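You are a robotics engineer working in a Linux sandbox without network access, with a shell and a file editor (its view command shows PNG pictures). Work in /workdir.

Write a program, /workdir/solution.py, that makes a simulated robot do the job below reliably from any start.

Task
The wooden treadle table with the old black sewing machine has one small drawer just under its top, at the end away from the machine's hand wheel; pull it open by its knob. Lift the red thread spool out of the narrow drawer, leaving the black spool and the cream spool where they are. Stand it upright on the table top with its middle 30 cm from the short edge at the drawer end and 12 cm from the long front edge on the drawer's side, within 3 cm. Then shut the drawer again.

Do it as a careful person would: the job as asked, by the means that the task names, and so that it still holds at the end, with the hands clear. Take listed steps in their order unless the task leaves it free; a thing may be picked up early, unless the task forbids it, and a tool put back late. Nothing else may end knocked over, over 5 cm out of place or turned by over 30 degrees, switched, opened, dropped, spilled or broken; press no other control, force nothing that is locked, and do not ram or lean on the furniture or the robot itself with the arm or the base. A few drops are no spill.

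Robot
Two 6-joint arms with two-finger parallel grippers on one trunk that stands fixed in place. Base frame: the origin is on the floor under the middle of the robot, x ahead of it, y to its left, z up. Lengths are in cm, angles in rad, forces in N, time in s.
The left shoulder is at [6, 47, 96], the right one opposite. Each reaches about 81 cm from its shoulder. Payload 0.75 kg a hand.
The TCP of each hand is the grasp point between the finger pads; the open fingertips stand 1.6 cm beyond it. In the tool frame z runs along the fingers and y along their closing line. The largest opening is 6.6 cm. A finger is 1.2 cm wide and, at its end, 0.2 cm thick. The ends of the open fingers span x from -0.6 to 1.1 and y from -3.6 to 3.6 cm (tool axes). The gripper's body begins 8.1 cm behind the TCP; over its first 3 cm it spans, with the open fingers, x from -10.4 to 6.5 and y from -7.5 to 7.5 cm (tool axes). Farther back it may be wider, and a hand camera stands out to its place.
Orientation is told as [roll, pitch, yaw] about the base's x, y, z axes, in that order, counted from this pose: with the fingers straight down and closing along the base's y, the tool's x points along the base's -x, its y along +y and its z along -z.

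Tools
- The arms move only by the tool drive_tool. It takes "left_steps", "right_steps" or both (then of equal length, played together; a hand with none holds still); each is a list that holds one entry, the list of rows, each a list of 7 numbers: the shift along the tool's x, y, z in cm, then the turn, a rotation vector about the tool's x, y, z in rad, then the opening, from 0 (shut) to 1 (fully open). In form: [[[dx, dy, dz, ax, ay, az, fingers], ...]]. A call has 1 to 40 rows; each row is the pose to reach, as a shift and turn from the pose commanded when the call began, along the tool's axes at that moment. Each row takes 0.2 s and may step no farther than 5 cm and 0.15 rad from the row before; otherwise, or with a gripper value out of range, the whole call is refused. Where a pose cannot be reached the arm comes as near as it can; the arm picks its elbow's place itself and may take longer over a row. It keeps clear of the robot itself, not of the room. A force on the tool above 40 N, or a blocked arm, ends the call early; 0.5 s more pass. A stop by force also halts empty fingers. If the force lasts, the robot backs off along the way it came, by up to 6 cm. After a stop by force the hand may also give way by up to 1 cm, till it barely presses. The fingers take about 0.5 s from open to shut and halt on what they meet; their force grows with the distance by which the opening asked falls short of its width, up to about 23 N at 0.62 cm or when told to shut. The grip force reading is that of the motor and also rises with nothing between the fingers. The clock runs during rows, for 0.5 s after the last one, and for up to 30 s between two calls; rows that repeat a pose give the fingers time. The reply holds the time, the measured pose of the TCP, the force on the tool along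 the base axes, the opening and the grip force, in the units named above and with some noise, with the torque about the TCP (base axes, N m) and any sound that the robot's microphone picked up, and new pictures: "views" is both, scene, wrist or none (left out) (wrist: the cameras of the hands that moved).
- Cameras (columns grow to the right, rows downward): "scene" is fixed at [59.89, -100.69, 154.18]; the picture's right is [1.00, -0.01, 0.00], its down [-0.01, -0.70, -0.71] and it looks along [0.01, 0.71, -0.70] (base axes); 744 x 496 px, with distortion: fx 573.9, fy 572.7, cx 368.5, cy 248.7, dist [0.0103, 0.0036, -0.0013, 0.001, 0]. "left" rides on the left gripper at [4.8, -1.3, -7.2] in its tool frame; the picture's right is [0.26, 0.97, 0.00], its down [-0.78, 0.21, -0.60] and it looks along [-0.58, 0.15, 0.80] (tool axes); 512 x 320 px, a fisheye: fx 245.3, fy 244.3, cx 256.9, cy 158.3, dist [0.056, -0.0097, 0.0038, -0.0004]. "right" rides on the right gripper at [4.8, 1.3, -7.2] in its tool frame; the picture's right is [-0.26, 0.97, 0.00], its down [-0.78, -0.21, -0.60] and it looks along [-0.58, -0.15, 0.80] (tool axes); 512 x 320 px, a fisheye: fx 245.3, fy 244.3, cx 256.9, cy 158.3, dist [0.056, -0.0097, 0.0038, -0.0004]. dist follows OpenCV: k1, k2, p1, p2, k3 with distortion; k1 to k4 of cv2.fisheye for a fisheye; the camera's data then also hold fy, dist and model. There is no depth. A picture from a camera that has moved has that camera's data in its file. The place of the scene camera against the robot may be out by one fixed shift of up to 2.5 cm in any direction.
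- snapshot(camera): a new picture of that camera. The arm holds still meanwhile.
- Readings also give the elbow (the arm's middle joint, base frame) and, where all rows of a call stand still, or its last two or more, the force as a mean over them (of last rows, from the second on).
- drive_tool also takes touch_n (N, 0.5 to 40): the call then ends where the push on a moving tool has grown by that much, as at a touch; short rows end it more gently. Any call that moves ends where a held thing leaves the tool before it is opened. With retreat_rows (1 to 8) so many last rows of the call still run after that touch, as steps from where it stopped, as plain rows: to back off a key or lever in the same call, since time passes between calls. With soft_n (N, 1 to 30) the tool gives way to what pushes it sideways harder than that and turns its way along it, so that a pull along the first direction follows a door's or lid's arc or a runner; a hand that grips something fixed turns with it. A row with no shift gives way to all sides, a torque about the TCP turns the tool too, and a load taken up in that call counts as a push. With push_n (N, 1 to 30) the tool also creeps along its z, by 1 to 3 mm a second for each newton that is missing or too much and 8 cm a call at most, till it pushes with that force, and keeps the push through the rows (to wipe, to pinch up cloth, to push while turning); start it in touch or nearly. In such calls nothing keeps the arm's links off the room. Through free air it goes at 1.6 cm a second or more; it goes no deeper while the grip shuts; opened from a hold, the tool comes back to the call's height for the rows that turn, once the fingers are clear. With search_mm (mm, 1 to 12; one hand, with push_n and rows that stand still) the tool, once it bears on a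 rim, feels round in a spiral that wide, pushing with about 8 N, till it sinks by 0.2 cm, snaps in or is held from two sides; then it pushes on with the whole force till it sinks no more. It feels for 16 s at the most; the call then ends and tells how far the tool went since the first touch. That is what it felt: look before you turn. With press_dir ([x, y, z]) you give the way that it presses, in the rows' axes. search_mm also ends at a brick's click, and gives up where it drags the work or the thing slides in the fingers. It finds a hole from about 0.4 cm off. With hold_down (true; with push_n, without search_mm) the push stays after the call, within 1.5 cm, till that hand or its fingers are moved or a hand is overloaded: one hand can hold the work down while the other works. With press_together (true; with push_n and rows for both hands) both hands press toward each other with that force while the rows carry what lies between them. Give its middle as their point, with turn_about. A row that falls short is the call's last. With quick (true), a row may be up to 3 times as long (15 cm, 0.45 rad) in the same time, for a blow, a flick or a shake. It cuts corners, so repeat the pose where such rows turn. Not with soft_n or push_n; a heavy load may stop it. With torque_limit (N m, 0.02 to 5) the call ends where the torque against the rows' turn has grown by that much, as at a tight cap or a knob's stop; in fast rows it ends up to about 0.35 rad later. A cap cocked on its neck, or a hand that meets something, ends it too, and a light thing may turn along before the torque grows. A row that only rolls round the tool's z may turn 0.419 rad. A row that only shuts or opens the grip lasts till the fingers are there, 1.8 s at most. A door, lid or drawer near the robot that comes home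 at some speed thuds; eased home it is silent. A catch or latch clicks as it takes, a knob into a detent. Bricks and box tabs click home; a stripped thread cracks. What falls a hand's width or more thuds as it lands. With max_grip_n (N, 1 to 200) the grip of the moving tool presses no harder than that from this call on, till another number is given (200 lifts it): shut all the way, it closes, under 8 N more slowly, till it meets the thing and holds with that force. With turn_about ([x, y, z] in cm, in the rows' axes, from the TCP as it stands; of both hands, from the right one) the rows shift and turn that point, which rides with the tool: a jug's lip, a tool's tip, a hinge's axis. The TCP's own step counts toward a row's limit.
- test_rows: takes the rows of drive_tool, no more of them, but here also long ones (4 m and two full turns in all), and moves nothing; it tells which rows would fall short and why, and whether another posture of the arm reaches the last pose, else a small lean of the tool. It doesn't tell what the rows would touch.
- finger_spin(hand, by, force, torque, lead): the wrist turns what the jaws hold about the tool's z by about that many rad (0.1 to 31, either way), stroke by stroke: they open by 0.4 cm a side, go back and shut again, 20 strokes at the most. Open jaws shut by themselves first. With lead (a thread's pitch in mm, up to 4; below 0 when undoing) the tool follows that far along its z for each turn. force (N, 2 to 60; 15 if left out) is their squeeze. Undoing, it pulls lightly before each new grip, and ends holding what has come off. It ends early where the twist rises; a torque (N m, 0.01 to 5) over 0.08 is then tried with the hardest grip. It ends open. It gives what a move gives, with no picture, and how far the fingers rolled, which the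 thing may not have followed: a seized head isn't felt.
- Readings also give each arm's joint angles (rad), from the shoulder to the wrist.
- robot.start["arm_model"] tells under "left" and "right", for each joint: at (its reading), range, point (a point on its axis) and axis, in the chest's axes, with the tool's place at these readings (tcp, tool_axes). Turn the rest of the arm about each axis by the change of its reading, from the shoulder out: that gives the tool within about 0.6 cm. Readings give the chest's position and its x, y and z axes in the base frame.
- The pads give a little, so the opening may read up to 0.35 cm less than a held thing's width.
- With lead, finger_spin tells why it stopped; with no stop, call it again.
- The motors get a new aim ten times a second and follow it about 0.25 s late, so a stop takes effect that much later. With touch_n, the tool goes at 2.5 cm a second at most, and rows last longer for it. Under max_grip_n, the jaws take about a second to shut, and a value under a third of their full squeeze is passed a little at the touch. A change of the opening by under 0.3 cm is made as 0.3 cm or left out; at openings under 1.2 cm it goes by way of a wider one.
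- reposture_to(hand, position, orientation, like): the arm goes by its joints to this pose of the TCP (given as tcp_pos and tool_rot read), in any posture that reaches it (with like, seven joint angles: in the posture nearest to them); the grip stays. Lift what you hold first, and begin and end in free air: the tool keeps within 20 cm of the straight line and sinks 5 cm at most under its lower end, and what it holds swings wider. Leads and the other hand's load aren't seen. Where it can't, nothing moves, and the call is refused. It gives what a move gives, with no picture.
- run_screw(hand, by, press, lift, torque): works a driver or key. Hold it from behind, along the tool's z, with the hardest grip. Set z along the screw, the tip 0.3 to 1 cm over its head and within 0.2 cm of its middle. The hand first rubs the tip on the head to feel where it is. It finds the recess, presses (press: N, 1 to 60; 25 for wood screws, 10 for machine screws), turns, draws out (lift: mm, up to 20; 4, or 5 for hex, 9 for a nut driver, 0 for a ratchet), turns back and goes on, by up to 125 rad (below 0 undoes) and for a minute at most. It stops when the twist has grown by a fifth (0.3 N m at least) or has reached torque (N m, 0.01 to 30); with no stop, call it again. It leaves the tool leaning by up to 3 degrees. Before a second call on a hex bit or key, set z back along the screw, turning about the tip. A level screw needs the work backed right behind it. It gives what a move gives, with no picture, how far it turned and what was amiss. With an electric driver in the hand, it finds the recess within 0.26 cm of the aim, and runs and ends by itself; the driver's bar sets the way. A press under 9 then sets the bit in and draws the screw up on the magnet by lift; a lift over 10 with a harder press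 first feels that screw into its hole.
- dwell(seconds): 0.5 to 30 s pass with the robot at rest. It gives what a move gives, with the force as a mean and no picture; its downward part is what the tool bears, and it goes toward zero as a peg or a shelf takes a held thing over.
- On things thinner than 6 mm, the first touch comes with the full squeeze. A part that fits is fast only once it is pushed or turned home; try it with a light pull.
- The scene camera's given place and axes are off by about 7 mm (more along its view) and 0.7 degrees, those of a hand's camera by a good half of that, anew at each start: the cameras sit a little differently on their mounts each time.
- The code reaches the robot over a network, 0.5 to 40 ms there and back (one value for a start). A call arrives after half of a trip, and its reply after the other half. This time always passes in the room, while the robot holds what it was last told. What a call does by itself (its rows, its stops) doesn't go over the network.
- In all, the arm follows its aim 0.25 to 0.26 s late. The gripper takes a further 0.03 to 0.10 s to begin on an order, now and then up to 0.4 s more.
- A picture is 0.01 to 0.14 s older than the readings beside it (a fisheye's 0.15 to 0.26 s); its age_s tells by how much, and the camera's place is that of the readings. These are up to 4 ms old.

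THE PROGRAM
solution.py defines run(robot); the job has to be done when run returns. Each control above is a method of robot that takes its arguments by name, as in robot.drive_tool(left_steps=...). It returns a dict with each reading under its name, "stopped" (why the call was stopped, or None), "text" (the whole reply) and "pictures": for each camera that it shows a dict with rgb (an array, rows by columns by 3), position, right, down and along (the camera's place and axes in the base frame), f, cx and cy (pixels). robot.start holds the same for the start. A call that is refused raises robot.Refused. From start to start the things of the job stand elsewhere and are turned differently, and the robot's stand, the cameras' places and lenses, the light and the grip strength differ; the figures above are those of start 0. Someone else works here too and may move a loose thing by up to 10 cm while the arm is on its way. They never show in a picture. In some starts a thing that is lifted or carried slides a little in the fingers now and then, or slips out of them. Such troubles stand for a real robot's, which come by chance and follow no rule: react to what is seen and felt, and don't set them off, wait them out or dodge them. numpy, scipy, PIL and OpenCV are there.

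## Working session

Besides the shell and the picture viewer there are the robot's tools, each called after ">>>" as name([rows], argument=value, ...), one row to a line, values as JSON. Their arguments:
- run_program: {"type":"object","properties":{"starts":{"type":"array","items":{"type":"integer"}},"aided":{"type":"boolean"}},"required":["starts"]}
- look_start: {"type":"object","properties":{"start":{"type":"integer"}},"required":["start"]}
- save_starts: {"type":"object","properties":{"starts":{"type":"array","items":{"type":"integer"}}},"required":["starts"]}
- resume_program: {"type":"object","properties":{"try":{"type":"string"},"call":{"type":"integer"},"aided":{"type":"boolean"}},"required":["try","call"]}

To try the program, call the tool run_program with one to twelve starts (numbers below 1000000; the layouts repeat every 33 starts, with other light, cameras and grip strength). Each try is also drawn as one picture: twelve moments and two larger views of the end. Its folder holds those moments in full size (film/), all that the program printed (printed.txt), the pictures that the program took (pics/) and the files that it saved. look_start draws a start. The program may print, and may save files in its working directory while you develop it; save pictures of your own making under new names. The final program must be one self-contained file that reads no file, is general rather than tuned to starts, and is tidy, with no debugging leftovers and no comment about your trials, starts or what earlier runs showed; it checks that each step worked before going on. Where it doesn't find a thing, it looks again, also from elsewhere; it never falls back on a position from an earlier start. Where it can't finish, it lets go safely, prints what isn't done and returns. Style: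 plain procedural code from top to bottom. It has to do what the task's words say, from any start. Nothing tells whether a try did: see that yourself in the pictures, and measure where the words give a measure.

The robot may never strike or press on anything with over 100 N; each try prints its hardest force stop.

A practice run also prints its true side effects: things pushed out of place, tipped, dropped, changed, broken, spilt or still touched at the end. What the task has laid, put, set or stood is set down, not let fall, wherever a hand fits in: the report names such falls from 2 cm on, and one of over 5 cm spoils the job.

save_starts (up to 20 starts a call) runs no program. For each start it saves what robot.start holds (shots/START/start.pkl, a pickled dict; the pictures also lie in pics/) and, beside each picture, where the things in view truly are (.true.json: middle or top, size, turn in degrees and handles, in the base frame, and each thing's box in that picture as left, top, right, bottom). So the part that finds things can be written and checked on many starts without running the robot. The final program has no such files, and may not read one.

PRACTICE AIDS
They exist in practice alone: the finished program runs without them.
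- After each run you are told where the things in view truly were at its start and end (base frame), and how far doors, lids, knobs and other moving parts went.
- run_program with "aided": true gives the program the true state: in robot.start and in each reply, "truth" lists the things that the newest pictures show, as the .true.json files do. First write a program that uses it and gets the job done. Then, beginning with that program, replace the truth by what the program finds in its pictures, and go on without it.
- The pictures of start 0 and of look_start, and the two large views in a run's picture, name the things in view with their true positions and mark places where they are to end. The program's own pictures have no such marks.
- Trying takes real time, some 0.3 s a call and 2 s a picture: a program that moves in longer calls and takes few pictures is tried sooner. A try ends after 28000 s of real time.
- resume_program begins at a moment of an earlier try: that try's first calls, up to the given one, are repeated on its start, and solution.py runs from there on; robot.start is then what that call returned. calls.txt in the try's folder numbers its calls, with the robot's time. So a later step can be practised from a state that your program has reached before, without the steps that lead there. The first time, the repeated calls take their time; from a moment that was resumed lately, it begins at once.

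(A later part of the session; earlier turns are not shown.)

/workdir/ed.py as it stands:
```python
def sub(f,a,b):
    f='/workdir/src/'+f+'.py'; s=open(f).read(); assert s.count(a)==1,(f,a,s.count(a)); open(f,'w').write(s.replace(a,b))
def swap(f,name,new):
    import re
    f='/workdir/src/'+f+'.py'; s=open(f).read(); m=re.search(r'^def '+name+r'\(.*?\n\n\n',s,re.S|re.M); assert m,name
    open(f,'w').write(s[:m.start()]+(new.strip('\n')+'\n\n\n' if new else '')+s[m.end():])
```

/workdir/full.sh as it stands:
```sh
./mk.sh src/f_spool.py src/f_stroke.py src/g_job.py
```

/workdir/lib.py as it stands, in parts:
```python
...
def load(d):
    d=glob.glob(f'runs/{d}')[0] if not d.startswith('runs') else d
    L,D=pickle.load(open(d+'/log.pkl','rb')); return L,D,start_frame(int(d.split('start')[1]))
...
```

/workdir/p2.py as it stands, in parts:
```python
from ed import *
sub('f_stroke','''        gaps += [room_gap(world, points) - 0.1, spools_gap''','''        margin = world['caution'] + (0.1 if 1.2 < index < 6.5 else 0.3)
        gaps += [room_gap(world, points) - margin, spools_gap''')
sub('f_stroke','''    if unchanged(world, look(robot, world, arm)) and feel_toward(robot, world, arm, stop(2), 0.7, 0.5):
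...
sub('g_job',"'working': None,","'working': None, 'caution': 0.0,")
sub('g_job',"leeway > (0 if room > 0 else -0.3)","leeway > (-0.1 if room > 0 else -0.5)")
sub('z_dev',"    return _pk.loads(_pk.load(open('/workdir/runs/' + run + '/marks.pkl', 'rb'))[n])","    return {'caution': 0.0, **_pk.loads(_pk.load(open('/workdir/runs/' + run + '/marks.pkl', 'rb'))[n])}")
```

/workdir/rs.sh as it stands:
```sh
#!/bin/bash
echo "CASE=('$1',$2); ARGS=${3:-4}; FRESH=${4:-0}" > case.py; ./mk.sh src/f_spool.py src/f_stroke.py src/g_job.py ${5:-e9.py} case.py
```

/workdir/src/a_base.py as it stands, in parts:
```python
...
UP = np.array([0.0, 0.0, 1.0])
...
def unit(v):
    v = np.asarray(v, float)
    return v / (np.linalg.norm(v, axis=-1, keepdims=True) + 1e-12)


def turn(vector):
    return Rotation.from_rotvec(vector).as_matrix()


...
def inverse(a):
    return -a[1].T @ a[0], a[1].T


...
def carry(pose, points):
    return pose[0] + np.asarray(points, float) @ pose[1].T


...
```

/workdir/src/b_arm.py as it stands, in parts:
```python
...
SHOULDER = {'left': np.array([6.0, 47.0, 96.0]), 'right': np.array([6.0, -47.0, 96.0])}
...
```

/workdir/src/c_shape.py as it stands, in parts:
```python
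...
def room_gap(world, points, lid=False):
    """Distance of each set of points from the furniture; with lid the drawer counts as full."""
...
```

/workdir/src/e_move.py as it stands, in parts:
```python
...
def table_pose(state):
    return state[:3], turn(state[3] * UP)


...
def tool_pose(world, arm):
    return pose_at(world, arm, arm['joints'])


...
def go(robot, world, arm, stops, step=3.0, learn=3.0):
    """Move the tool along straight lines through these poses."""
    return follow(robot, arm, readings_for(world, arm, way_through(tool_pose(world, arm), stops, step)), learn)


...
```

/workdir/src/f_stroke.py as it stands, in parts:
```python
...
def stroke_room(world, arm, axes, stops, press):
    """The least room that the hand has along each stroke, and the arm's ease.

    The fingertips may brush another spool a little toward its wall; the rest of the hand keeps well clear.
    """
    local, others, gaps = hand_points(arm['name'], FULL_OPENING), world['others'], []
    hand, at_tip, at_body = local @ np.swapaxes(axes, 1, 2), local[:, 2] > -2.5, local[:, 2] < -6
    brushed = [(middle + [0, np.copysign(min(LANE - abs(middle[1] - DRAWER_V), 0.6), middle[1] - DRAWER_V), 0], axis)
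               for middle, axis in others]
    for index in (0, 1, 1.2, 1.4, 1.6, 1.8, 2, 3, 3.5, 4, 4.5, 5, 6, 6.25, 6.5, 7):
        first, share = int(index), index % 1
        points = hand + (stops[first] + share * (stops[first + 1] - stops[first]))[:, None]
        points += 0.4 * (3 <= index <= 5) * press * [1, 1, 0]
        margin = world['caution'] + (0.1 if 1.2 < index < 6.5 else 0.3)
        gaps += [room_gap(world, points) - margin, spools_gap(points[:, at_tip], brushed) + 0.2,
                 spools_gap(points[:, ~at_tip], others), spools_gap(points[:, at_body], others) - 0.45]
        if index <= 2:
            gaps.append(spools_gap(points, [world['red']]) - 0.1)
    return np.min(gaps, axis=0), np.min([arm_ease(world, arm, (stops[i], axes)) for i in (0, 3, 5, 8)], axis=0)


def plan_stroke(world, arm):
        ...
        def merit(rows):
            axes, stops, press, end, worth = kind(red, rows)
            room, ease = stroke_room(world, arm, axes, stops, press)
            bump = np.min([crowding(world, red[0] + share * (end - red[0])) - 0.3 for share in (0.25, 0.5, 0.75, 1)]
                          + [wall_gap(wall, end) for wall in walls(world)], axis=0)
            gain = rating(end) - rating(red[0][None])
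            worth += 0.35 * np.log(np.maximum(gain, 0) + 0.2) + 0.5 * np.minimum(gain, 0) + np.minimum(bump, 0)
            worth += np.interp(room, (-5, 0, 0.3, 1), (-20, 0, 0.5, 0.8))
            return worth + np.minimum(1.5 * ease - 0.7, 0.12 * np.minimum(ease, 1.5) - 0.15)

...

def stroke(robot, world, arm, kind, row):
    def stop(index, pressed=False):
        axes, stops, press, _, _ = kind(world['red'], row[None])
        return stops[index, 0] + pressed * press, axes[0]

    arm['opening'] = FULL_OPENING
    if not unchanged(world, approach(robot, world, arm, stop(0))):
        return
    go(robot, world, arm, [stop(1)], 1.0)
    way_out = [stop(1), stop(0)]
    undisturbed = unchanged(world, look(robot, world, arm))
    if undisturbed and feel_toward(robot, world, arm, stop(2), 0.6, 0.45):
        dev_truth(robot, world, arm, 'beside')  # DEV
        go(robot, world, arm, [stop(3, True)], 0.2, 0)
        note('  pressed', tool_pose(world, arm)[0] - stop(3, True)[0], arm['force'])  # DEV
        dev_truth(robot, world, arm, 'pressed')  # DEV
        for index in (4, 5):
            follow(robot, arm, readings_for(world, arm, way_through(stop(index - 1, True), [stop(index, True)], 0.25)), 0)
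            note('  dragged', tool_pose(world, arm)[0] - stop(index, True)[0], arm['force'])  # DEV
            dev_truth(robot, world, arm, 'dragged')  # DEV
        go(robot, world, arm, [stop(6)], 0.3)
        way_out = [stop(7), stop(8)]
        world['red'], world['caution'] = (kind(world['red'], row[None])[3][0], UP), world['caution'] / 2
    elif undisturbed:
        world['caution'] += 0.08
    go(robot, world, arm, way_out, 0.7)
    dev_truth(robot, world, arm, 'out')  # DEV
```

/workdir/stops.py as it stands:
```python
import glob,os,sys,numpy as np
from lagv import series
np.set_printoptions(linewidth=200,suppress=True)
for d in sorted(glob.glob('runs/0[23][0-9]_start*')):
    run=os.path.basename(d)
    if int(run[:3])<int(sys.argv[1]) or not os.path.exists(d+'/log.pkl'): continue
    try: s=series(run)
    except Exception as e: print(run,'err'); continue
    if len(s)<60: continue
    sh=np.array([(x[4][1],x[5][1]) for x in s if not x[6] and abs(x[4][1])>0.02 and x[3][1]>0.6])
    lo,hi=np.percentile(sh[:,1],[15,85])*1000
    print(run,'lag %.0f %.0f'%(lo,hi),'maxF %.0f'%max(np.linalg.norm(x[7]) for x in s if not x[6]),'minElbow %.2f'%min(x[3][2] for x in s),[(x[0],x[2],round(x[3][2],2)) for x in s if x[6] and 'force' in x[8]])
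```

```bash
cd /workdir && for r in 029_start6 029_start28 029_start30 031_start23 032_start4 034_start12; do echo == $r; grep -E "coax choice|  pressed|  dragged" runs/$r/notes.txt | sed -E 's/ +/ /g' | awk '/choice/{printf "\n%s", substr($0,1,95); next}{sub(/\] \[.*/,"]"); sub(/^\[[0-9]+\] /,""); printf " | %s",$0}' | cut -c1-210 | head -7; echo; done; grep -h "truly\|top top" runs/029_start6/printed.txt | head -2; python3 - <<'E'
import pickle,numpy as np,solution as S
for r in ['029_start6','029_start28','029_start30','031_start23','031_start4','031_start12']:
    m=pickle.load(open(f'runs/{r}/marks.pkl','rb')); w=pickle.loads(list(m.values())[0]); T=S.inverse(S.table_pose(w['state']))
    print(r,(w['red'][0]-[0,S.DRAWER_V,0]).round(1),{n:S.unit(np.cross(S.UP,w['red'][0]-S.carry(T,S.SHOULDER[n]))).round(2)[:2] for n in S.HANDS})
E
```

```text
== 029_start6

[52] coax choice right 0.83 2.09 [96.13, 27.41, 5.8, 1.26, 0.54, 1.31, 0.8, 90.0, 0.0] | pressed [0.6, -0.4, -0.42] | dragged [0.52, -0.33, -0.31] | dragged [0.49, -0.38, -0.27]
[75] coax choice right 1.02 0.99 [-84.33, -12.63, 7.14, 1.27, 1.57, 1.09, 0.8, 90.0, 0.0] | pressed [0.78, -0.41, 0.1] | dragged [0.78, -0.53, 0.04] | dragged [0.65, -0.3, 0.15]

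== 029_start28

[66] coax choice right 0.16 9.25 [-2.33, 62.0, 90.0, 0.41, 0.05, 14.05, -20.97, 8.0] | pressed [0.29, 0.01, 0.53] | dragged [0.3, -0.23, 0.47] | dragged [0.43, -0.18, 0.51]

== 029_start30

[48] coax choice left 0.8 3.97 [-10.04, 54.65, -90.0, 0.9, 0.6, 15.64, -0.24, 5.85] | pressed [0.21, 0.05, 0.44] | dragged [0.21, 0.01, 0.38] | dragged [0.21, -0.03, 0.32]

== 031_start23

[50] coax choice left 0.02 0.43 [4.19, 55.03, -77.71, 1.19, 0.49, 0.95, 0.21, 15.54, 15.18] | pressed [0.22, 0.63, 0.16] | dragged [0.41, 0.79, 0.2] | dragged [0.37, 0.85, 0.13]
[81] coax choice left 0.22 0.82 [-5.01, 64.0, 70.87, 1.27, 0.34, 0.82, 0.3, 28.32, -14.39] | pressed [0.14, 0.31, -0.03] | dragged [0.09, 0.16, -0.07] | dragged [0.06, 0.1, -0.02]
[109] coax choice left 0.3 0.82 [4.23, 61.18, -104.27, 1.23, 0.27, 0.83, 0.27, 24.52, 1.65] | pressed [0.33, 0.88, 0.16] | dragged [0.26, 0.82, -0.16] | dragged [0.28, 0.81, -0.21]
[140] coax choice left 0.3 0.83 [3.79, 60.85, -103.14, 1.25, 0.29, 0.83, 0.43, 28.56, 1.46] | pressed [0.22, 0.69, -0.07] | dragged [0.18, 0.84, -0.2] | dragged [0.18, 0.86, -0.21]
[170] coax choice left 0.16 8.61 [-0.33, 62.0, -90.0, 0.47, 0.05, 17.38, -8.82, 8.0] | pressed [0.2, 0.02, 0.36] | dragged [0.34, -0.01, 0.45] | dragged [0.24, -0.13, 0.57]
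[202] coax choice left 1.12 2.91 [-4.21, 53.58, -90.0, 1.01, 0.6, 15.25, 0.0, 4.67] | pressed [0.23, -0.09, 0.29] | dragged [0.25, 0.18, 0.41] | dragged [0.22, 0.1, 0.44]

== 032_start4

[0] coax choice left 0.31 0.78 [5.99, 59.01, -88.9, 1.25, 0.75, 0.82, 0.6, 22.6, 5.96] | pressed [-0.36, -1.03, 0.01] | dragged [-0.37, -1.0, -0.01] | dragged [-0.34, -1.04, -0.01]
[36] coax choice left 0.39 1.11 [4.44, 58.76, 89.9, 1.29, 1.32, 1.13, 0.67, 25.61, -15.36] | pressed [-0.34, -0.93, -0.33] | dragged [-0.39, -0.92, -0.32] | dragged [-0.41, -1.02, -0.29]
[69] coax choice left 0.3 1.3 [12.9, 56.71, 89.32, 1.24, 1.26, 1.35, 0.61, 29.96, 0.98] | pressed [-0.23, -1.02, -0.06] | dragged [-0.27, -0.87, -0.15] | dragged [-0.32, -0.9, -0.17]
[101] coax choice left 0.3 1.3 [12.26, 56.67, 90.01, 1.25, 1.24, 1.32, 0.8, 27.6, 6.73] | pressed [-0.36, -1.08, -0.06] | dragged [-0.27, -0.85, -0.09] | dragged [-0.24, -0.85, 0.01]

== 034_start12

[0] coax choice right 0.15 1.31 [6.96, 57.13, 89.99, 1.33, 1.18, 1.32, 0.7, 16.83, -19.66] | pressed [-0.17, -1.15, 0.16] | dragged [1.21, -1.18, 0.18] | dragged [0.65, -0.61, 0.71]
[36] coax choice right 0.3 0.99 [5.55, 56.75, 89.96, 1.25, 0.84, 1.0, 0.71, 14.93, -8.8] | pressed [0.48, -1.04, -0.1] | dragged [0.47, -0.97, -0.11] | dragged [0.39, -0.98, -0.09]
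[71] coax choice right 0.3 1.27 [11.3, 56.67, 90.53, 1.25, 1.18, 1.25, 0.76, 15.32, -17.76] | pressed [0.42, -0.95, -0.09] | dragged [0.57, -0.91, -0.1] | dragged [0.64, -0.95, -0.03]
[105] coax choice right 0.31 1.28 [10.07, 56.78, 89.41, 1.24, 1.16, 1.26, 0.6, 18.92, 18.23] | pressed [0.4, -0.9, -0.1] | dragged [0.49, -0.96, -0.15] | dragged [0.5, -0.82, 0.01]
[138] coax choice right 0.3 1.22 [9.98, 56.75, 89.46, 1.25, 1.14, 1.24, 0.65, 18.03, 16.62] | pressed [0.51, -0.87, -0.05] | dragged [0.48, -0.84, -0.14] | dragged [0.45, -0.93, -0.13]

029_start6 [-17.2   2.9  -6.8] {'left': array([0.99, 0.12]), 'right': array([-0.7 ,  0.71])}
029_start28 [ 2.9 -1.7 -6.8] {'left': array([0.92, 0.38]), 'right': array([-0.46,  0.89])}
029_start30 [-2.5 -2.9 -6.8] {'left': array([0.43, 0.9 ]), 'right': array([-0.97,  0.23])}
031_start23 [ 4.3 -2.1 -6.8] {'left': array([0.37, 0.93]), 'right': array([-0.95,  0.32])}
031_start4 [ 5.7  2.9 -6.8] {'left': array([0.29, 0.96]), 'right': array([-0.95,  0.3 ])}
031_start12 [ 5.6  3.  -6.8] {'left': array([0.9 , 0.44]), 'right': array([-0.51,  0.86])}
```

```bash
cd /workdir && cat > p3.py <<'E'
from ed import *
sub('f_stroke','''def stroke(robot, world, arm, kind, row):
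    def stop(index, pressed=False):
        axes, stops, press, _, _ = kind(world['red'], row[None])
        return stops[index, 0] + pressed * press, axes[0]
''','''def without_drift(world, arm, press):
    """The arm yields mostly across its own plane; a press aimed more that way doesn't make the hand drift aside."""
    shoulder = carry(inverse(table_pose(world['state'])), SHOULDER[arm['name']])
    across = unit(np.cross(UP, world['red'][0] - shoulder))
    yielding = across * (across @ press) + 0.08 * press
    return press + np.clip(yielding * (press @ press) / (press @ yielding) - press, -0.6, 0.6)


def stroke(robot, world, arm, kind, row):
    def stop(index, pressed=False):
        axes, stops, press, _, _ = kind(world['red'], row[None])
        return stops[index, 0] + pressed * without_drift(world, arm, press), axes[0]
''')
sub('f_stroke',"go(robot, world, arm, [stop(3, True)], 0.2, 0)","go(robot, world, arm, [stop(3), stop(3, True)], 0.2, 0)")
sub('f_stroke',"tool_pose(world, arm)[0] - stop(3, True)[0]","tool_pose(world, arm)[0] - stop(3)[0]")
sub('f_stroke',"tool_pose(world, arm)[0] - stop(index, True)[0]","tool_pose(world, arm)[0] - stop(index)[0]")
E
PYTHONPATH=. python3 p3.py; ./rs.sh 031_start16 50 7 0; cat > cx.sh <<'E'
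#!/bin/bash
d=${1:-$(ls -d runs/* | tail -1)}
grep -E "coax choice|  pressed|  dragged|standing|stopped in|Error" $d/notes.txt | sed -E 's/ +/ /g' | awk '/choice/{printf "\n%s\n   ", substr($0,1,110); next}/standing/{gsub(/, [-0-9.]+, [-0-9.]+\]/,"]"); sub(/^\[[0-9]+\] /,""); printf " => %s",$0; next}/stopped/{printf " STOP %s",substr($0,1,60);next}{sub(/\] \[.*/,"]"); sub(/^\[[0-9]+\] /,""); sub(/pressed|dragged/,""); printf " %s",$0}'; echo
E
chmod +x cx.sh
```

```text
(no output)
```

>>> resume_program(try="031_start16", call=50, aided=true)

```text
start 16: the program ran to its end; ended at 662 s after 231 calls; force stops 1, the hardest at 43 N; side effects: none; picture: runs/037_start16/film.png
truly, at the start (base frame, cm): treadle table drawer middle [59.1, 5.8, 68.4], slid to 0.0 (shut 0.0, open 22.5); treadle table top top [75.5, -16.5, 76.0], turned -70.0 degrees
truly, at the end (base frame, cm): treadle table drawer middle [38.0, -1.8, 68.4], slid to 22.49 (shut 0.0, open 22.5); thread spool middle [47.9, 4.9, 69.2], turned -171.0 degrees; treadle table top top [75.5, -16.5, 76.0], turned -70.0 degrees; thread spool middle [42.8, 3.0, 69.2], turned -120.0 degrees; thread spool middle [32.7, -0.7, 69.2], turned -90.0 degrees
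truly, parts that move: treadle table drawer slides from 0 (shut) to 225 (open) mm: 0 at the start, 0 to 225 on the way, 224.9 at the end
```

```bash
cd /workdir && ./cx.sh
```

```text
[0] coax choice right -0.0 0.32 [10.67, 54.62, 97.52, 1.11, 0.46, 0.61, 0.6, 25.02, 20.0]
     [-0.06, 0.04, 0.07]  [-0.03, 0.09, 0.07]  [0.04, 0.06, 0.09] => standing [-1.49, -8.42] [-13.16, -8.47] [4.5, -8.37]
[36] coax choice right 0.05 0.84 [9.96, 63.16, 72.55, 1.28, 0.8, 0.8, 0.62, 21.21, 12.66]
     [0.23, -0.28, 0.23]  [0.39, -0.52, 0.25]  [0.35, -0.42, 0.31] => standing [-1.87, -8.62] [-13.13, -8.45] [4.53, -8.36]
[72] coax choice right -0.02 0.87 [14.95, 63.15, -109.15, 1.27, 1.13, 0.84, 0.61, 18.44, 15.26]
    STOP [87] feel [4.85, -10.06, -1.72] [-0.46, -0.19, 0.29] [0.4, 3 => standing [-1.88, -8.65] [-13.1, -8.45] [4.48, -8.4]
[97] coax choice right 0.02 0.77 [9.67, 55.45, 98.57, 1.04, 0.6, 0.77, 0.62, 19.45, -2.16]
     [0.14, -0.05, 0.05]  [0.04, -0.0, -0.05]  [0.09, -0.02, 0.04] => standing [-2.31, -8.58] [-13.12, -8.45] [3.78, -8.4]
[133] coax choice right 0.01 0.82 [16.86, 60.65, -106.2, 1.18, 0.87, 0.8, 0.6, 21.56, 13.79]
     [-0.03, 0.05, 0.0]  [0.12, 0.13, 0.05]  [0.2, 0.03, 0.03] => standing [-2.35, -8.44] [-13.11, -8.48] [3.1, -8.32]
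[167] coax choice right 0.15 0.38 [14.24, 58.24, 79.49, 1.1, 0.91, 0.61, 0.63, 19.95, 1.12]
     [0.02, -0.06, -0.14]  [0.05, 0.02, -0.05]  [0.15, -0.04, -0.0] => standing [-2.37, -8.43] [-13.15, -8.45] [2.46, -8.43]
[201] coax choice right 0.28 -0.29 [14.38, 58.23, 79.86, 0.99, 0.71, 0.6, 0.62, 18.22, 1.61]
     [-0.02, -0.04, -0.03]  [-0.01, -0.08, -0.04]  [0.01, -0.08, -0.01] => standing [-2.38, -8.4] [-13.12, -8.39] [3.17, -8.39]
```

```bash
cd /workdir && grep -E "^\[(201|167)\] coax plan" runs/037_start16/notes.txt | cut -c1-170
```

```text
[167] coax plan left 8 -1.42 room -0.19 ease 0.41 worth -0.53 end [1.7, 2.56] [-2.97, 61.84, -90.0, 0.3, 0.05, 3.0, 20.38, 1.51]
[167] coax plan left 8 -1.45 room -0.18 ease 0.4 worth -0.57 end [1.77, 2.59] [-5.13, 62.0, 90.0, 0.3, 0.05, 4.65, 22.24, 1.44]
[167] coax plan left 9 -1.43 room 0.25 ease 0.4 worth -1.56 end [2.54, 2.97] [-5.21, 51.53, -91.44, 0.7, 0.12, 0.6, 0.78, 8.27, 19.75]
[167] coax plan left 9 -0.67 room 0.06 ease 0.44 worth -0.49 end [2.54, 2.97] [-7.25, 52.79, 79.25, 0.82, 0.42, 0.6, 0.61, 11.91, -6.19]
[167] coax plan right 8 -0.89 room -0.23 ease 1.14 worth -0.69 end [-2.28, -1.36] [10.94, 62.0, -90.0, 0.3, 0.05, 12.3, 27.96, 6.97]
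[167] coax plan right 8 -0.86 room -0.08 ease 0.63 worth -0.69 end [1.01, 1.88] [0.0, 62.0, 90.0, 0.3, 0.05, 18.75, 28.0, 2.42]
[167] coax plan right 9 0.01 room 0.23 ease 1.58 worth -0.21 end [2.54, 2.97] [17.87, 59.97, -105.58, 0.97, 0.72, 0.6, 0.62, 11.5, -12.39]
[167] coax plan right 9 0.03 room 0.15 ease 1.51 worth -0.06 end [2.54, 2.97] [14.24, 58.24, 79.49, 1.1, 0.91, 0.61, 0.63, 19.95, 1.12]
[201] coax plan left 8 -1.2 room -0.09 ease 0.4 worth -0.55 end [1.23, 2.36] [-2.33, 59.95, -90.0, 0.34, 0.13, 4.27, 27.96, 1.37]
[201] coax plan left 8 -1.18 room -0.04 ease 0.4 worth -0.6 end [1.22, 2.42] [-4.81, 60.9, 90.0, 0.32, 0.14, 7.1, 27.86, 1.35]
[201] coax plan left 9 -1.4 room -0.15 ease 0.51 worth 0.0 end [3.07, 2.97] [-8.31, 51.99, -90.01, 1.16, 0.96, 0.6, 0.72, 29.63, -1.19]
[201] coax plan left 9 -0.92 room 0.01 ease 1.42 worth -0.26 end [3.06, 2.97] [-16.99, 51.11, 90.0, 0.92, 1.32, 0.6, 0.8, 21.88, -11.21]
[201] coax plan right 8 -0.44 room -0.02 ease 1.51 worth -0.69 end [0.79, 1.44] [14.08, 62.0, -90.0, 0.3, 0.05, 3.83, 28.0, 2.26]
[201] coax plan right 8 -0.42 room -0.04 ease 1.53 worth -0.69 end [-2.04, -0.89] [12.47, 62.0, 90.0, 0.3, 0.05, 15.13, 28.0, 5.91]
[201] coax plan right 9 -0.71 room 0.2 ease 1.47 worth -0.36 end [3.07, 2.97] [21.15, 59.71, -70.0, 0.83, 0.74, 0.6, 0.72, 23.74, -14.47]
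[201] coax plan right 9 -0.39 room 0.28 ease 1.69 worth -0.18 end [3.06, 2.97] [14.38, 58.23, 79.86, 0.99, 0.71, 0.6, 0.62, 18.22, 1.61]
```

```bash
cd /workdir && cat > p4.py <<'E'
from ed import *
sub('f_stroke','''        margin = world['caution'] + (0.1 if 1.2 < index < 6.5 else 0.3)
        gaps += [room_gap(world, points) - margin, spools_gap''','''        gaps += [room_gap(world, points) - margin - 0.2 * (index < 1.3 or index > 6.4), spools_gap''')
sub('f_stroke','''    for index in (0, 1, 1.2,''','''    # A finger that is laid on a spool can give way to the top's edge; one that reaches down beside it would wedge.
    margin = world['caution'] + (-0.1 if press[2] else 0.1)
    for index in (0, 1, 1.2,''')
sub('f_stroke',"+ 0.5 * np.minimum(gain, 0) + np.minimum(bump, 0)","+ 2 * np.minimum(gain - 0.35, 0) + np.minimum(bump, 0)")
sub('g_job',"leeway > (-0.1 if room > 0 else -0.5)","leeway > (-0.05 if room > 0 else -0.5)")
E
PYTHONPATH=. python3 p4.py; ./rs.sh 031_start22 53 4 0
```

```text
(no output)
```

>>> resume_program(try="031_start22", call=53, aided=true)

```text
start 22: the program ran to its end; ended at 384 s after 123 calls; force stops 3, the hardest at 40 N; side effects: old spool tipped; old spool was pushed out of place; picture: runs/038_start22/film.png
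truly, at the start (base frame, cm): treadle table drawer middle [59.1, 5.8, 68.4], slid to 0.0 (shut 0.0, open 22.5); treadle table top top [75.5, -16.5, 76.0], turned -70.0 degrees
truly, at the end (base frame, cm): treadle table drawer middle [38.0, -1.8, 68.4], slid to 22.49 (shut 0.0, open 22.5); thread spool middle [51.1, 5.9, 69.2], turned 83.0 degrees; treadle table top top [75.5, -16.5, 76.0], turned -70.0 degrees; thread spool middle [37.1, -3.8, 69.2], turned -90.0 degrees; thread spool middle [51.1, 1.6, 68.3], turned -66.0 degrees
truly, parts that move: treadle table drawer slides from 0 (shut) to 225 (open) mm: 0 at the start, 0 to 225 on the way, 224.9 at the end
```

```bash
cd /workdir && ./cx.sh
```

```text
[0] coax choice right -0.35 0.39 [9.08, 55.18, -89.96, 1.24, 0.77, 0.83, 0.63, 11.44, 5.38]
    STOP [13] feel [4.39, -12.59, -1.04] [-0.38, -0.07, 0.8] [-2.4, 0 => standing [-10.13, -12.91] [5.95, -9.05] [2.07, -12.62]
[24] coax choice right -0.39 0.59 [9.4, 55.62, -89.88, 1.24, 0.84, 0.9, 0.76, 9.96, -4.26]
    STOP [42] feel [6.97, -12.03, -1.58] [-0.36, -0.02, -0.08] [-2.2, => standing [-10.13, -12.92] [6.13, -9.24]
[53] coax choice right 0.25 0.41 [6.03, 64.32, 98.58, 1.25, 0.76, 0.91, 0.6, 17.94, -5.79]
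     [0.01, 0.05, 0.1]  [-0.04, 0.15, -0.15]  [-0.36, 0.78, -0.22] => standing [-10.06, -12.95] [6.46, -8.57]
[92] coax choice right 0.31 0.73 [9.19, 63.3, 95.12, 1.25, 0.72, 0.83, 0.64, 15.12, -11.8]
    STOP [112] feel [7.44, -11.95, -1.67] [-0.2, -0.01, 0.01] [-6.0,  => standing [-10.14, -12.94] [6.43, -8.49]
```

```bash
cd /workdir && PYTHONPATH=. python3 -c "
from ed import *
sub('g_job','leeway > (-0.05 if room > 0 else -0.5)','leeway > (-0.05 if room > 0 else -0.2)')" && ./full.sh && python3 -c "import solution"
```

```text
(no output)
```

>>> run_program(starts=[15,18,20,21,24,25,26,27,29,31,32], aided=true)

```text
start 15: the program ran to its end; ended at 268 s after 143 calls; force stops 2, the hardest at 40 N; side effects: none; picture: runs/039_start15/film.png
truly, at the start (base frame, cm): treadle table drawer middle [60.1, -9.4, 68.4], slid to 0.0 (shut 0.0, open 22.5); treadle table top top [55.9, -36.8, 76.0], turned -115.0 degrees; old sewing machine hand wheel middle [56.9, -61.7, 89.2], turned to -0.0 degrees (shut 0.0, open 360.0)
truly, at the end (base frame, cm): treadle table drawer middle [60.1, -9.4, 68.4], slid to 0.01 (shut 0.0, open 22.5); thread spool middle [50.7, -25.6, 78.5], turned -120.0 degrees; treadle table top top [55.9, -36.8, 76.0], turned -115.0 degrees; old sewing machine hand wheel middle [56.9, -61.7, 89.2], turned to -0.0 degrees (shut 0.0, open 360.0)
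truly, parts that move: treadle table drawer slides from 0 (shut) to 225 (open) mm: 0 at the start, 0 to 225 on the way, 0.1 at the end; old sewing machine hand wheel turns from 0 (shut) to 360 (open) degrees: -0 at the start, -0 to -0 on the way, -0 at the end
Done: the red spool stands at its place and the drawer is shut.

start 18: the program ran to its end; ended at 335 s after 182 calls; force stops 0; side effects: old spool was pushed out of place; picture: runs/039_start18/film.png
truly, at the start (base frame, cm): treadle table drawer middle [60.1, 4.7, 68.4], slid to 0.0 (shut 0.0, open 22.5); treadle table top top [55.9, -22.6, 76.0], turned -115.0 degrees
truly, at the end (base frame, cm): treadle table drawer middle [60.1, 4.7, 68.4], slid to -0.0 (shut 0.0, open 22.5); thread spool middle [50.1, -11.5, 78.5], turned 9.0 degrees; treadle table top top [55.9, -22.6, 76.0], turned -115.0 degrees; old sewing machine hand wheel middle [56.9, -47.6, 89.2], turned to -0.0 degrees (shut 0.0, open 360.0)
truly, parts that move: treadle table drawer slides from 0 (shut) to 225 (open) mm: 0 at the start, 0 to 225 on the way, -0 at the end; old sewing machine hand wheel turns from 0 (shut) to 360 (open) degrees: -0 at the start, -0 to -0 on the way, -0 at the end
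Done: the red spool stands at its place and the drawer is shut.

start 20: the program ran to its end; ended at 191 s after 104 calls; force stops 0; side effects: none; picture: runs/039_start20/film.png
truly, at the start (base frame, cm): treadle table drawer middle [67.2, -51.8, 68.4], slid to 0.0 (shut 0.0, open 22.5); treadle table top top [62.9, -79.2, 76.0], turned -115.0 degrees
truly, at the end (base frame, cm): treadle table drawer middle [67.2, -51.8, 68.4], slid to -0.0 (shut 0.0, open 22.5); thread spool middle [57.3, -67.7, 78.5], turned 54.0 degrees; treadle table top top [62.9, -79.2, 76.0], turned -115.0 degrees
truly, parts that move: treadle table drawer slides from 0 (shut) to 225 (open) mm: 0 at the start, 0 to 225 on the way, -0 at the end; old sewing machine hand wheel turns from 0 (shut) to 360 (open) degrees: -0 at the start, -0 to -0 on the way, -0 at the end
Done: the red spool stands at its place and the drawer is shut.

start 21: the program ran to its end; ended at 320 s after 165 calls; force stops 0; side effects: none; picture: runs/039_start21/film.png
truly, at the start (base frame, cm): treadle table drawer middle [67.2, 4.7, 68.4], slid to 0.0 (shut 0.0, open 22.5); treadle table top top [62.9, -22.6, 76.0], turned -115.0 degrees
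truly, at the end (base frame, cm): treadle table drawer middle [67.2, 4.7, 68.4], slid to 0.0 (shut 0.0, open 22.5); thread spool middle [57.5, -11.2, 78.5], turned -62.0 degrees; treadle table top top [62.9, -22.6, 76.0], turned -115.0 degrees; old sewing machine hand wheel middle [64.0, -47.6, 89.2], turned to -0.0 degrees (shut 0.0, open 360.0)
truly, parts that move: treadle table drawer slides from 0 (shut) to 225 (open) mm: 0 at the start, 0 to 225 on the way, 0 at the end; old sewing machine hand wheel turns from 0 (shut) to 360 (open) degrees: -0 at the start, -0 to -0 on the way, -0 at the end
Done: the red spool stands at its place and the drawer is shut.

start 24: the program ran to its end; ended at 297 s after 152 calls; force stops 1, the hardest at 40 N; side effects: none; picture: runs/039_start24/film.png
truly, at the start (base frame, cm): treadle table drawer middle [67.2, 4.7, 68.4], slid to 0.0 (shut 0.0, open 22.5); treadle table top top [62.9, -22.6, 76.0], turned -115.0 degrees
truly, at the end (base frame, cm): treadle table drawer middle [67.2, 4.7, 68.4], slid to -0.0 (shut 0.0, open 22.5); thread spool middle [57.5, -11.0, 78.5], turned 131.0 degrees; treadle table top top [62.9, -22.6, 76.0], turned -115.0 degrees; old sewing machine hand wheel middle [64.0, -47.6, 89.2], turned to -0.0 degrees (shut 0.0, open 360.0)
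truly, parts that move: treadle table drawer slides from 0 (shut) to 225 (open) mm: 0 at the start, 0 to 225 on the way, -0 at the end; old sewing machine hand wheel turns from 0 (shut) to 360 (open) degrees: -0 at the start, -0 to -0 on the way, -0 at the end
Done: the red spool stands at its place and the drawer is shut.

start 25: the program ran to its end; ended at 314 s after 162 calls; force stops 0; side effects: none; picture: runs/039_start25/film.png
truly, at the start (base frame, cm): treadle table drawer middle [60.1, -2.3, 68.4], slid to 0.0 (shut 0.0, open 22.5); treadle table top top [55.9, -29.7, 76.0], turned -115.0 degrees
truly, at the end (base frame, cm): treadle table drawer middle [60.1, -2.3, 68.4], slid to -0.0 (shut 0.0, open 22.5); thread spool middle [50.7, -18.5, 78.5], turned 8.0 degrees; treadle table top top [55.9, -29.7, 76.0], turned -115.0 degrees; old sewing machine hand wheel middle [56.9, -54.6, 89.2], turned to -0.0 degrees (shut 0.0, open 360.0)
truly, parts that move: treadle table drawer slides from 0 (shut) to 225 (open) mm: 0 at the start, 0 to 225 on the way, -0 at the end; old sewing machine hand wheel turns from 0 (shut) to 360 (open) degrees: -0 at the start, -0 to -0 on the way, -0 at the end
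Done: the red spool stands at its place and the drawer is shut.

start 26: the program ran to its end; ended at 272 s after 135 calls; force stops 0; side effects: none; picture: runs/039_start26/film.png
truly, at the start (base frame, cm): treadle table drawer middle [60.1, -2.3, 68.4], slid to 0.0 (shut 0.0, open 22.5); treadle table top top [55.9, -29.7, 76.0], turned -115.0 degrees
truly, at the end (base frame, cm): treadle table drawer middle [60.1, -2.3, 68.4], slid to 0.0 (shut 0.0, open 22.5); thread spool middle [50.3, -18.3, 78.5], turned 42.0 degrees; treadle table top top [55.9, -29.7, 76.0], turned -115.0 degrees; old sewing machine hand wheel middle [56.9, -54.6, 89.2], turned to -0.0 degrees (shut 0.0, open 360.0)
truly, parts that move: treadle table drawer slides from 0 (shut) to 225 (open) mm: 0 at the start, 0 to 224.9 on the way, 0 at the end; old sewing machine hand wheel turns from 0 (shut) to 360 (open) degrees: -0 at the start, -0 to -0 on the way, -0 at the end
Done: the red spool stands at its place and the drawer is shut.

start 27: the program ran to its end; ended at 235 s after 121 calls; force stops 0; side effects: none; picture: runs/039_start27/film.png
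truly, at the start (base frame, cm): treadle table drawer middle [59.1, 5.8, 68.4], slid to 0.0 (shut 0.0, open 22.5); treadle table top top [75.5, -16.5, 76.0], turned -70.0 degrees
truly, at the end (base frame, cm): treadle table drawer middle [59.1, 5.8, 68.4], slid to -0.0 (shut 0.0, open 22.5); thread spool middle [63.6, -12.5, 78.5], turned 165.0 degrees; treadle table top top [75.5, -16.5, 76.0], turned -70.0 degrees
truly, parts that move: treadle table drawer slides from 0 (shut) to 225 (open) mm: 0 at the start, 0 to 221.3 on the way, -0 at the end; old sewing machine hand wheel turns from 0 (shut) to 360 (open) degrees: -0 at the start, -0 to -0 on the way, -0 at the end
Done: the red spool stands at its place and the drawer is shut.

start 29: the program ran to its end; ended at 307 s after 156 calls; force stops 2, the hardest at 40 N; side effects: none; picture: runs/039_start29/film.png
truly, at the start (base frame, cm): treadle table drawer middle [67.2, 4.7, 68.4], slid to 0.0 (shut 0.0, open 22.5); treadle table top top [62.9, -22.6, 76.0], turned -115.0 degrees; old sewing machine hand wheel middle [64.0, -47.6, 89.2], turned to -0.0 degrees (shut 0.0, open 360.0)
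truly, at the end (base frame, cm): treadle table drawer middle [67.2, 4.7, 68.4], slid to -0.0 (shut 0.0, open 22.5); thread spool middle [57.7, -11.8, 78.5], turned -127.0 degrees; treadle table top top [62.9, -22.6, 76.0], turned -115.0 degrees; old sewing machine hand wheel middle [64.0, -47.6, 89.2], turned to -0.0 degrees (shut 0.0, open 360.0)
truly, parts that move: treadle table drawer slides from 0 (shut) to 225 (open) mm: 0 at the start, 0 to 225 on the way, -0 at the end; old sewing machine hand wheel turns from 0 (shut) to 360 (open) degrees: -0 at the start, -0 to -0 on the way, -0 at the end
Done: the red spool stands at its place and the drawer is shut.

start 31: the program ran to its end; ended at 294 s after 159 calls; force stops 0; side effects: none; picture: runs/039_start31/film.png
truly, at the start (base frame, cm): treadle table drawer middle [59.1, 10.8, 68.4], slid to 0.0 (shut 0.0, open 22.5); treadle table top top [75.5, -11.5, 76.0], turned -70.0 degrees
truly, at the end (base frame, cm): treadle table drawer middle [59.1, 10.8, 68.4], slid to -0.0 (shut 0.0, open 22.5); thread spool middle [63.3, -7.6, 78.5], turned 140.0 degrees; treadle table top top [75.5, -11.5, 76.0], turned -70.0 degrees
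truly, parts that move: treadle table drawer slides from 0 (shut) to 225 (open) mm: 0 at the start, 0 to 225 on the way, -0 at the end; old sewing machine hand wheel turns from 0 (shut) to 360 (open) degrees: -0 at the start, -0 to -0 on the way, -0 at the end
Done: the red spool stands at its place and the drawer is shut.

start 32: the program ran to its end; ended at 315 s after 166 calls; force stops 0; side effects: none; picture: runs/039_start32/film.png
truly, at the start (base frame, cm): treadle table drawer middle [59.1, 5.9, 68.4], slid to 0.0 (shut 0.0, open 22.5); treadle table top top [75.5, -16.5, 76.0], turned -70.0 degrees
truly, at the end (base frame, cm): treadle table drawer middle [59.1, 5.9, 68.4], slid to -0.0 (shut 0.0, open 22.5); thread spool middle [63.6, -12.6, 78.5], turned -159.0 degrees; treadle table top top [75.5, -16.5, 76.0], turned -70.0 degrees
truly, parts that move: treadle table drawer slides from 0 (shut) to 225 (open) mm: 0 at the start, 0 to 225 on the way, -0 at the end; old sewing machine hand wheel turns from 0 (shut) to 360 (open) degrees: -0 at the start, -0 to -0 on the way, -0 at the end
Done: the red spool stands at its place and the drawer is shut.
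```

```bash
cd /workdir; grep -vE "  feel|look |path |vantage|  slid" runs/039_start18/notes.txt | cut -c1-200 | head -50; cat > tr.py <<'E'
import sys,pickle,numpy as np,solution as S
log,data=pickle.load(open(f'runs/{sys.argv[1]}/log.pkl','rb')); T=None; last={}; pull=0
for i,(n,k,r) in enumerate(log):
    tr=r.get('truth') or []
    for t in tr:
        if t['name']=='treadle table top' and T is None:
            Rt=S.turn(np.radians(t['yaw']+90)*S.UP); T=np.array(t['top'])+Rt@[-21.75,37.96,0],Rt
    if T is None: continue
    s=sorted(tuple(np.r_[((np.array(t['centre'])-T[0])@T[1]).round(1),t['tilt']].tolist()) for t in tr if 'spool' in t['name'])
    new=[x for x in s if x not in last]
    if new: print(i,n,new); last={*last,*new}
E
python3 tr.py 039_start18; python3 stops.py 39; for s in 15 24 29; do grep -h "stopped in\|STOPPED" runs/039_start$s/notes.txt | cut -c1-140; done
```

```text
[2] slide plan left 10.0 (45, 9, 1.07)
[7] slide plan left 7.47 (45, 9, 1.04)
[15] at knob [-0.49, -0.32, -0.39, 0.01, 0.01, -0.01]
[16] knob 2.03 [-0.48, 0.1, -0.47, 0.01, 0.02, -0.0]
[27] slide plan left 22.5 (30, -54, 1.96)
[27] slide plan left 22.5 (30, -54, 1.96)
[36] at knob [-0.01, -0.05, -0.16, -0.0, 0.0, -0.0]
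[37] knob 1.7 [-0.07, -0.12, -0.22, 0.0, 0.0, -0.0]
[58] standing [-3.19, -14.24, 63.8, -4.95] [-11.77, -9.36, 55.05, 14.66] [-15.21, -14.26, 49.4, -0.92]
[58] red in drawer [-11.77, -9.36, -6.8, 0.0, 0.0, 1.0, 55.05, 14.66] [-11.77, -9.38, -6.8, 0.0, 0.0, 1.0, 55.16, 14.36]
[58] mark
[58] pinch plan left 0.91 1.0 4.09 1.82 [78.83, 22.14, 0.0, 0.29, 5.37, 1.02, -0.06, 0.08, 2.02]
[58] pinch plan right -0.92 0.42 -0.54 1.34 [85.78, 47.31, 0.0, 1.6, 4.18, 0.4, 0.07, 0.4, 6.0]
[60] red again [-12.4, -8.92, -6.8, -0.63, 0.46, 32.53, 1.0]
[64] red again [-12.51, -8.86, -6.8, -0.11, 0.06, 26.3, 1.0]
[75] TRUE at grip [-11.74, -9.44, -6.8, 0.0, 102.0] tip [-12.52, -8.49, -7.52] low [-9.0, -9.15, -7.52]
[76] pinched 2.98
[79] in hand [0.41, -0.0, 0.71] [-0.38, 0.0, -0.93] [-0.21, -0.17, 0.57, -0.02] 29.44 [9.65]
[79] stand plan [5.0, -22.0] [0.36, -0.04, -0.93] ease 2.03 axis [0.0, -0.0, 1.0]
[80] carried [4.83, -21.89, 3.36] 2.98 1.0
[81] TRUE carried [4.79, -21.7, 3.6, 1.0, 15.0] tip [4.82, -21.72, 3.02] low [4.47, -25.28, 3.02]
[82] in hand [0.15, -0.17, 1.29] [-0.36, 0.0, -0.93] [0.09, 0.03, 0.18, -0.01] 33.33 [17.97]
[82] stand plan [5.0, -22.0] [0.35, -0.04, -0.94] ease 1.95 axis [-0.0, 0.0, 1.0]
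[87] TRUE set [4.75, -21.61, 2.5, 0.0, 15.0] tip [4.77, -21.72, 1.9] low [5.12, -18.16, 1.89]
[94] red on top [4.93, -21.36, 2.5, 0.0, 0.0, 1.0, 53.64, 25.34]
[94] mark
[94] pinch plan left 1.64 1.0 1.33 1.33 [-73.74, 59.74, 0.0, 0.3, 5.59, 1.0, -0.07, 0.01, 5.15]
[94] pinch plan right 2.12 1.11 2.36 1.47 [45.0, 48.59, 0.0, 0.18, 5.6, 1.66, 0.14, 0.0, 1.58]
[94] pinch plan right 2.12 1.04 3.41 1.81 [32.21, 49.46, 0.0, 0.26, 5.35, 1.07, 0.07, 0.0, 4.15]
[103] red again [5.26, -21.25, 2.5, 0.33, 0.11, 32.81, 0.96]
[109] red again [5.23, -21.28, 2.5, -0.03, -0.03, 31.58, 0.98]
[121] TRUE at grip [4.75, -21.61, 2.5, 0.0, 15.0] tip [6.18, -20.63, 1.33] low [8.7, -23.18, 1.31]
[122] pinched 2.76
[125] in hand [0.3, 0.0, 0.03] [-0.75, 0.0, -0.66] [-0.29, 0.06, 0.29, 0.0] 18.67 [11.0]
[125] stand plan [12.0, -30.0] [0.56, 0.5, -0.66] ease 1.43 axis [-0.0, -0.0, 1.0]
[126] carried [12.02, -29.83, 3.91] 2.73 1.0
[127] TRUE carried [11.61, -30.66, 4.0, 4.0, 9.0] tip [12.63, -29.35, 2.84] low [15.02, -32.02, 2.82]
[128] in hand [0.01, 0.06, 0.31] [-0.75, 0.0, -0.66] [-0.06, 0.02, -0.03, 0.0] 16.52 [15.11]
[128] stand plan [12.0, -30.0] [0.56, 0.5, -0.66] ease 1.39 axis [0.0, -0.0, 1.0]
[133] TRUE set [11.75, -30.48, 2.6, 3.0, 9.0] tip [12.78, -29.22, 1.36] low [15.16, -31.9, 1.33]
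[140] red on top [12.33, -30.4, 2.5, 0.0, 0.0, 1.0, 29.48, 16.2]
[140] mark
[140] slide plan left 2.49 (20, -27, 1.18)
[145] slide plan left 2.49 (20, -27, 1.24)
[149] at knob [0.06, 0.01, -0.03, 0.0, -0.0, -0.0]
[150] knob 1.72 [0.13, 0.01, -0.07, 0.0, -0.01, 0.0]
[160] slide plan left 0.0 (50, 9, 1.37)
[160] slide plan left 0.0 (50, 9, 1.37)
[164] at knob [-0.08, -0.05, -0.01, -0.0, 0.0, -0.0]
[165] knob 1.79 [-0.02, 0.24, -0.09, 0.0, 0.0, 0.0]
50 snapshot [(-3.2, -14.3, -6.8, 0.0)]
52 snapshot [(-15.2, -14.4, -6.8, 0.0), (-11.7, -9.4, -6.8, 0.0)]
76 drive_tool [(-11.5, -9.4, -6.8, 0.0)]
77 drive_tool [(-11.6, -9.7, -4.9, 0.0)]
78 drive_tool [(-11.6, -9.6, 3.7, 0.0)]
80 drive_tool [(4.8, -21.7, 3.6, 1.0)]
83 drive_tool [(4.8, -21.7, 3.3, 1.0)]
84 drive_tool [(4.7, -21.7, 3.0, 1.0)]
85 drive_tool [(4.8, -21.7, 2.7, 1.0)]
86 drive_tool [(4.7, -21.6, 2.5, 0.0)]
122 drive_tool [(5.1, -22.0, 2.6, 1.0)]
123 drive_tool [(5.1, -22.0, 4.2, 0.0)]
124 drive_tool [(5.1, -22.0, 4.2, 1.0)]
126 drive_tool [(11.6, -30.7, 4.0, 4.0)]
129 drive_tool [(11.6, -30.7, 3.0, 5.0)]
130 drive_tool [(11.6, -30.7, 2.8, 5.0)]
131 drive_tool [(11.7, -30.6, 2.6, 4.0)]
132 drive_tool [(11.8, -30.5, 2.6, 3.0)]
134 drive_tool [(11.8, -30.4, 2.5, 0.0)]
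151 drive_tool [(-14.4, -14.3, -6.8, 0.0)]
152 drive_tool [(3.2, -14.4, -6.8, 0.0), (6.4, -14.3, -6.8, 0.0)]
153 drive_tool [(3.7, -14.3, -6.8, 0.0), (6.7, -14.3, -6.8, 0.0)]
154 drive_tool [(4.0, -14.3, -6.8, 0.0), (7.1, -14.2, -6.8, 0.0)]
155 drive_tool [(4.3, -14.3, -6.8, 0.0), (7.4, -14.3, -6.8, 0.0)]
164 drive_tool [(4.9, -14.3, -6.8, 0.0)]
165 drive_tool [(5.0, -14.3, -6.8, 0.0)]
166 drive_tool [(5.8, -14.3, -6.8, 0.0)]
169 drive_tool [(7.1, -14.3, -6.8, 0.0)]
170 drive_tool [(7.3, -14.3, -6.8, 0.0)]
039_start15 lag -32 13 maxF 34 minElbow 0.74 [(41, 4, np.float64(2.08)), (132, 3, np.float64(1.18))]
039_start18 lag -51 -2 maxF 39 minElbow 0.59 []
039_start20 lag -41 0 maxF 28 minElbow 1.38 []
039_start21 lag -50 -5 maxF 38 minElbow 0.68 []
039_start24 lag -52 -3 maxF 35 minElbow 0.67 [(141, 3, np.float64(1.49))]
039_start25 lag -53 -5 maxF 32 minElbow 0.66 []
039_start26 lag -45 -4 maxF 30 minElbow 0.73 []
039_start27 lag -49 -6 maxF 37 minElbow 0.71 []
039_start29 lag -47 -0 maxF 35 minElbow 0.57 [(74, 14, np.float64(0.68)), (145, 2, np.float64(1.5))]
039_start31 lag -50 -5 maxF 37 minElbow 0.61 []
039_start32 lag -47 -4 maxF 36 minElbow 0.68 []
[41]   slid 13.66 13.01 2.1 [-1.1, -2.6, -0.2] stopped in row 4 (left hand): the force on the tool passed i
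[132]   slid 5.65 5.43 1.93 [8.8, -12.4, -8.8] stopped in row 3 (left hand): the force on the tool passed i
[141]   slid 2.95 2.73 1.92 [-5.8, 3.7, 5.5] stopped in row 3 (left hand): the force on the tool passed i
[74] TRAVEL STOPPED stopped in row 5 (right hand): the force on the tool passed its limit at 40 N (the readings are from after the stop); th
[145]   slid 3.27 3.09 1.9 [-4.9, 2.7, 4.4] stopped in row 2 (left hand): the force on the tool passed i
```

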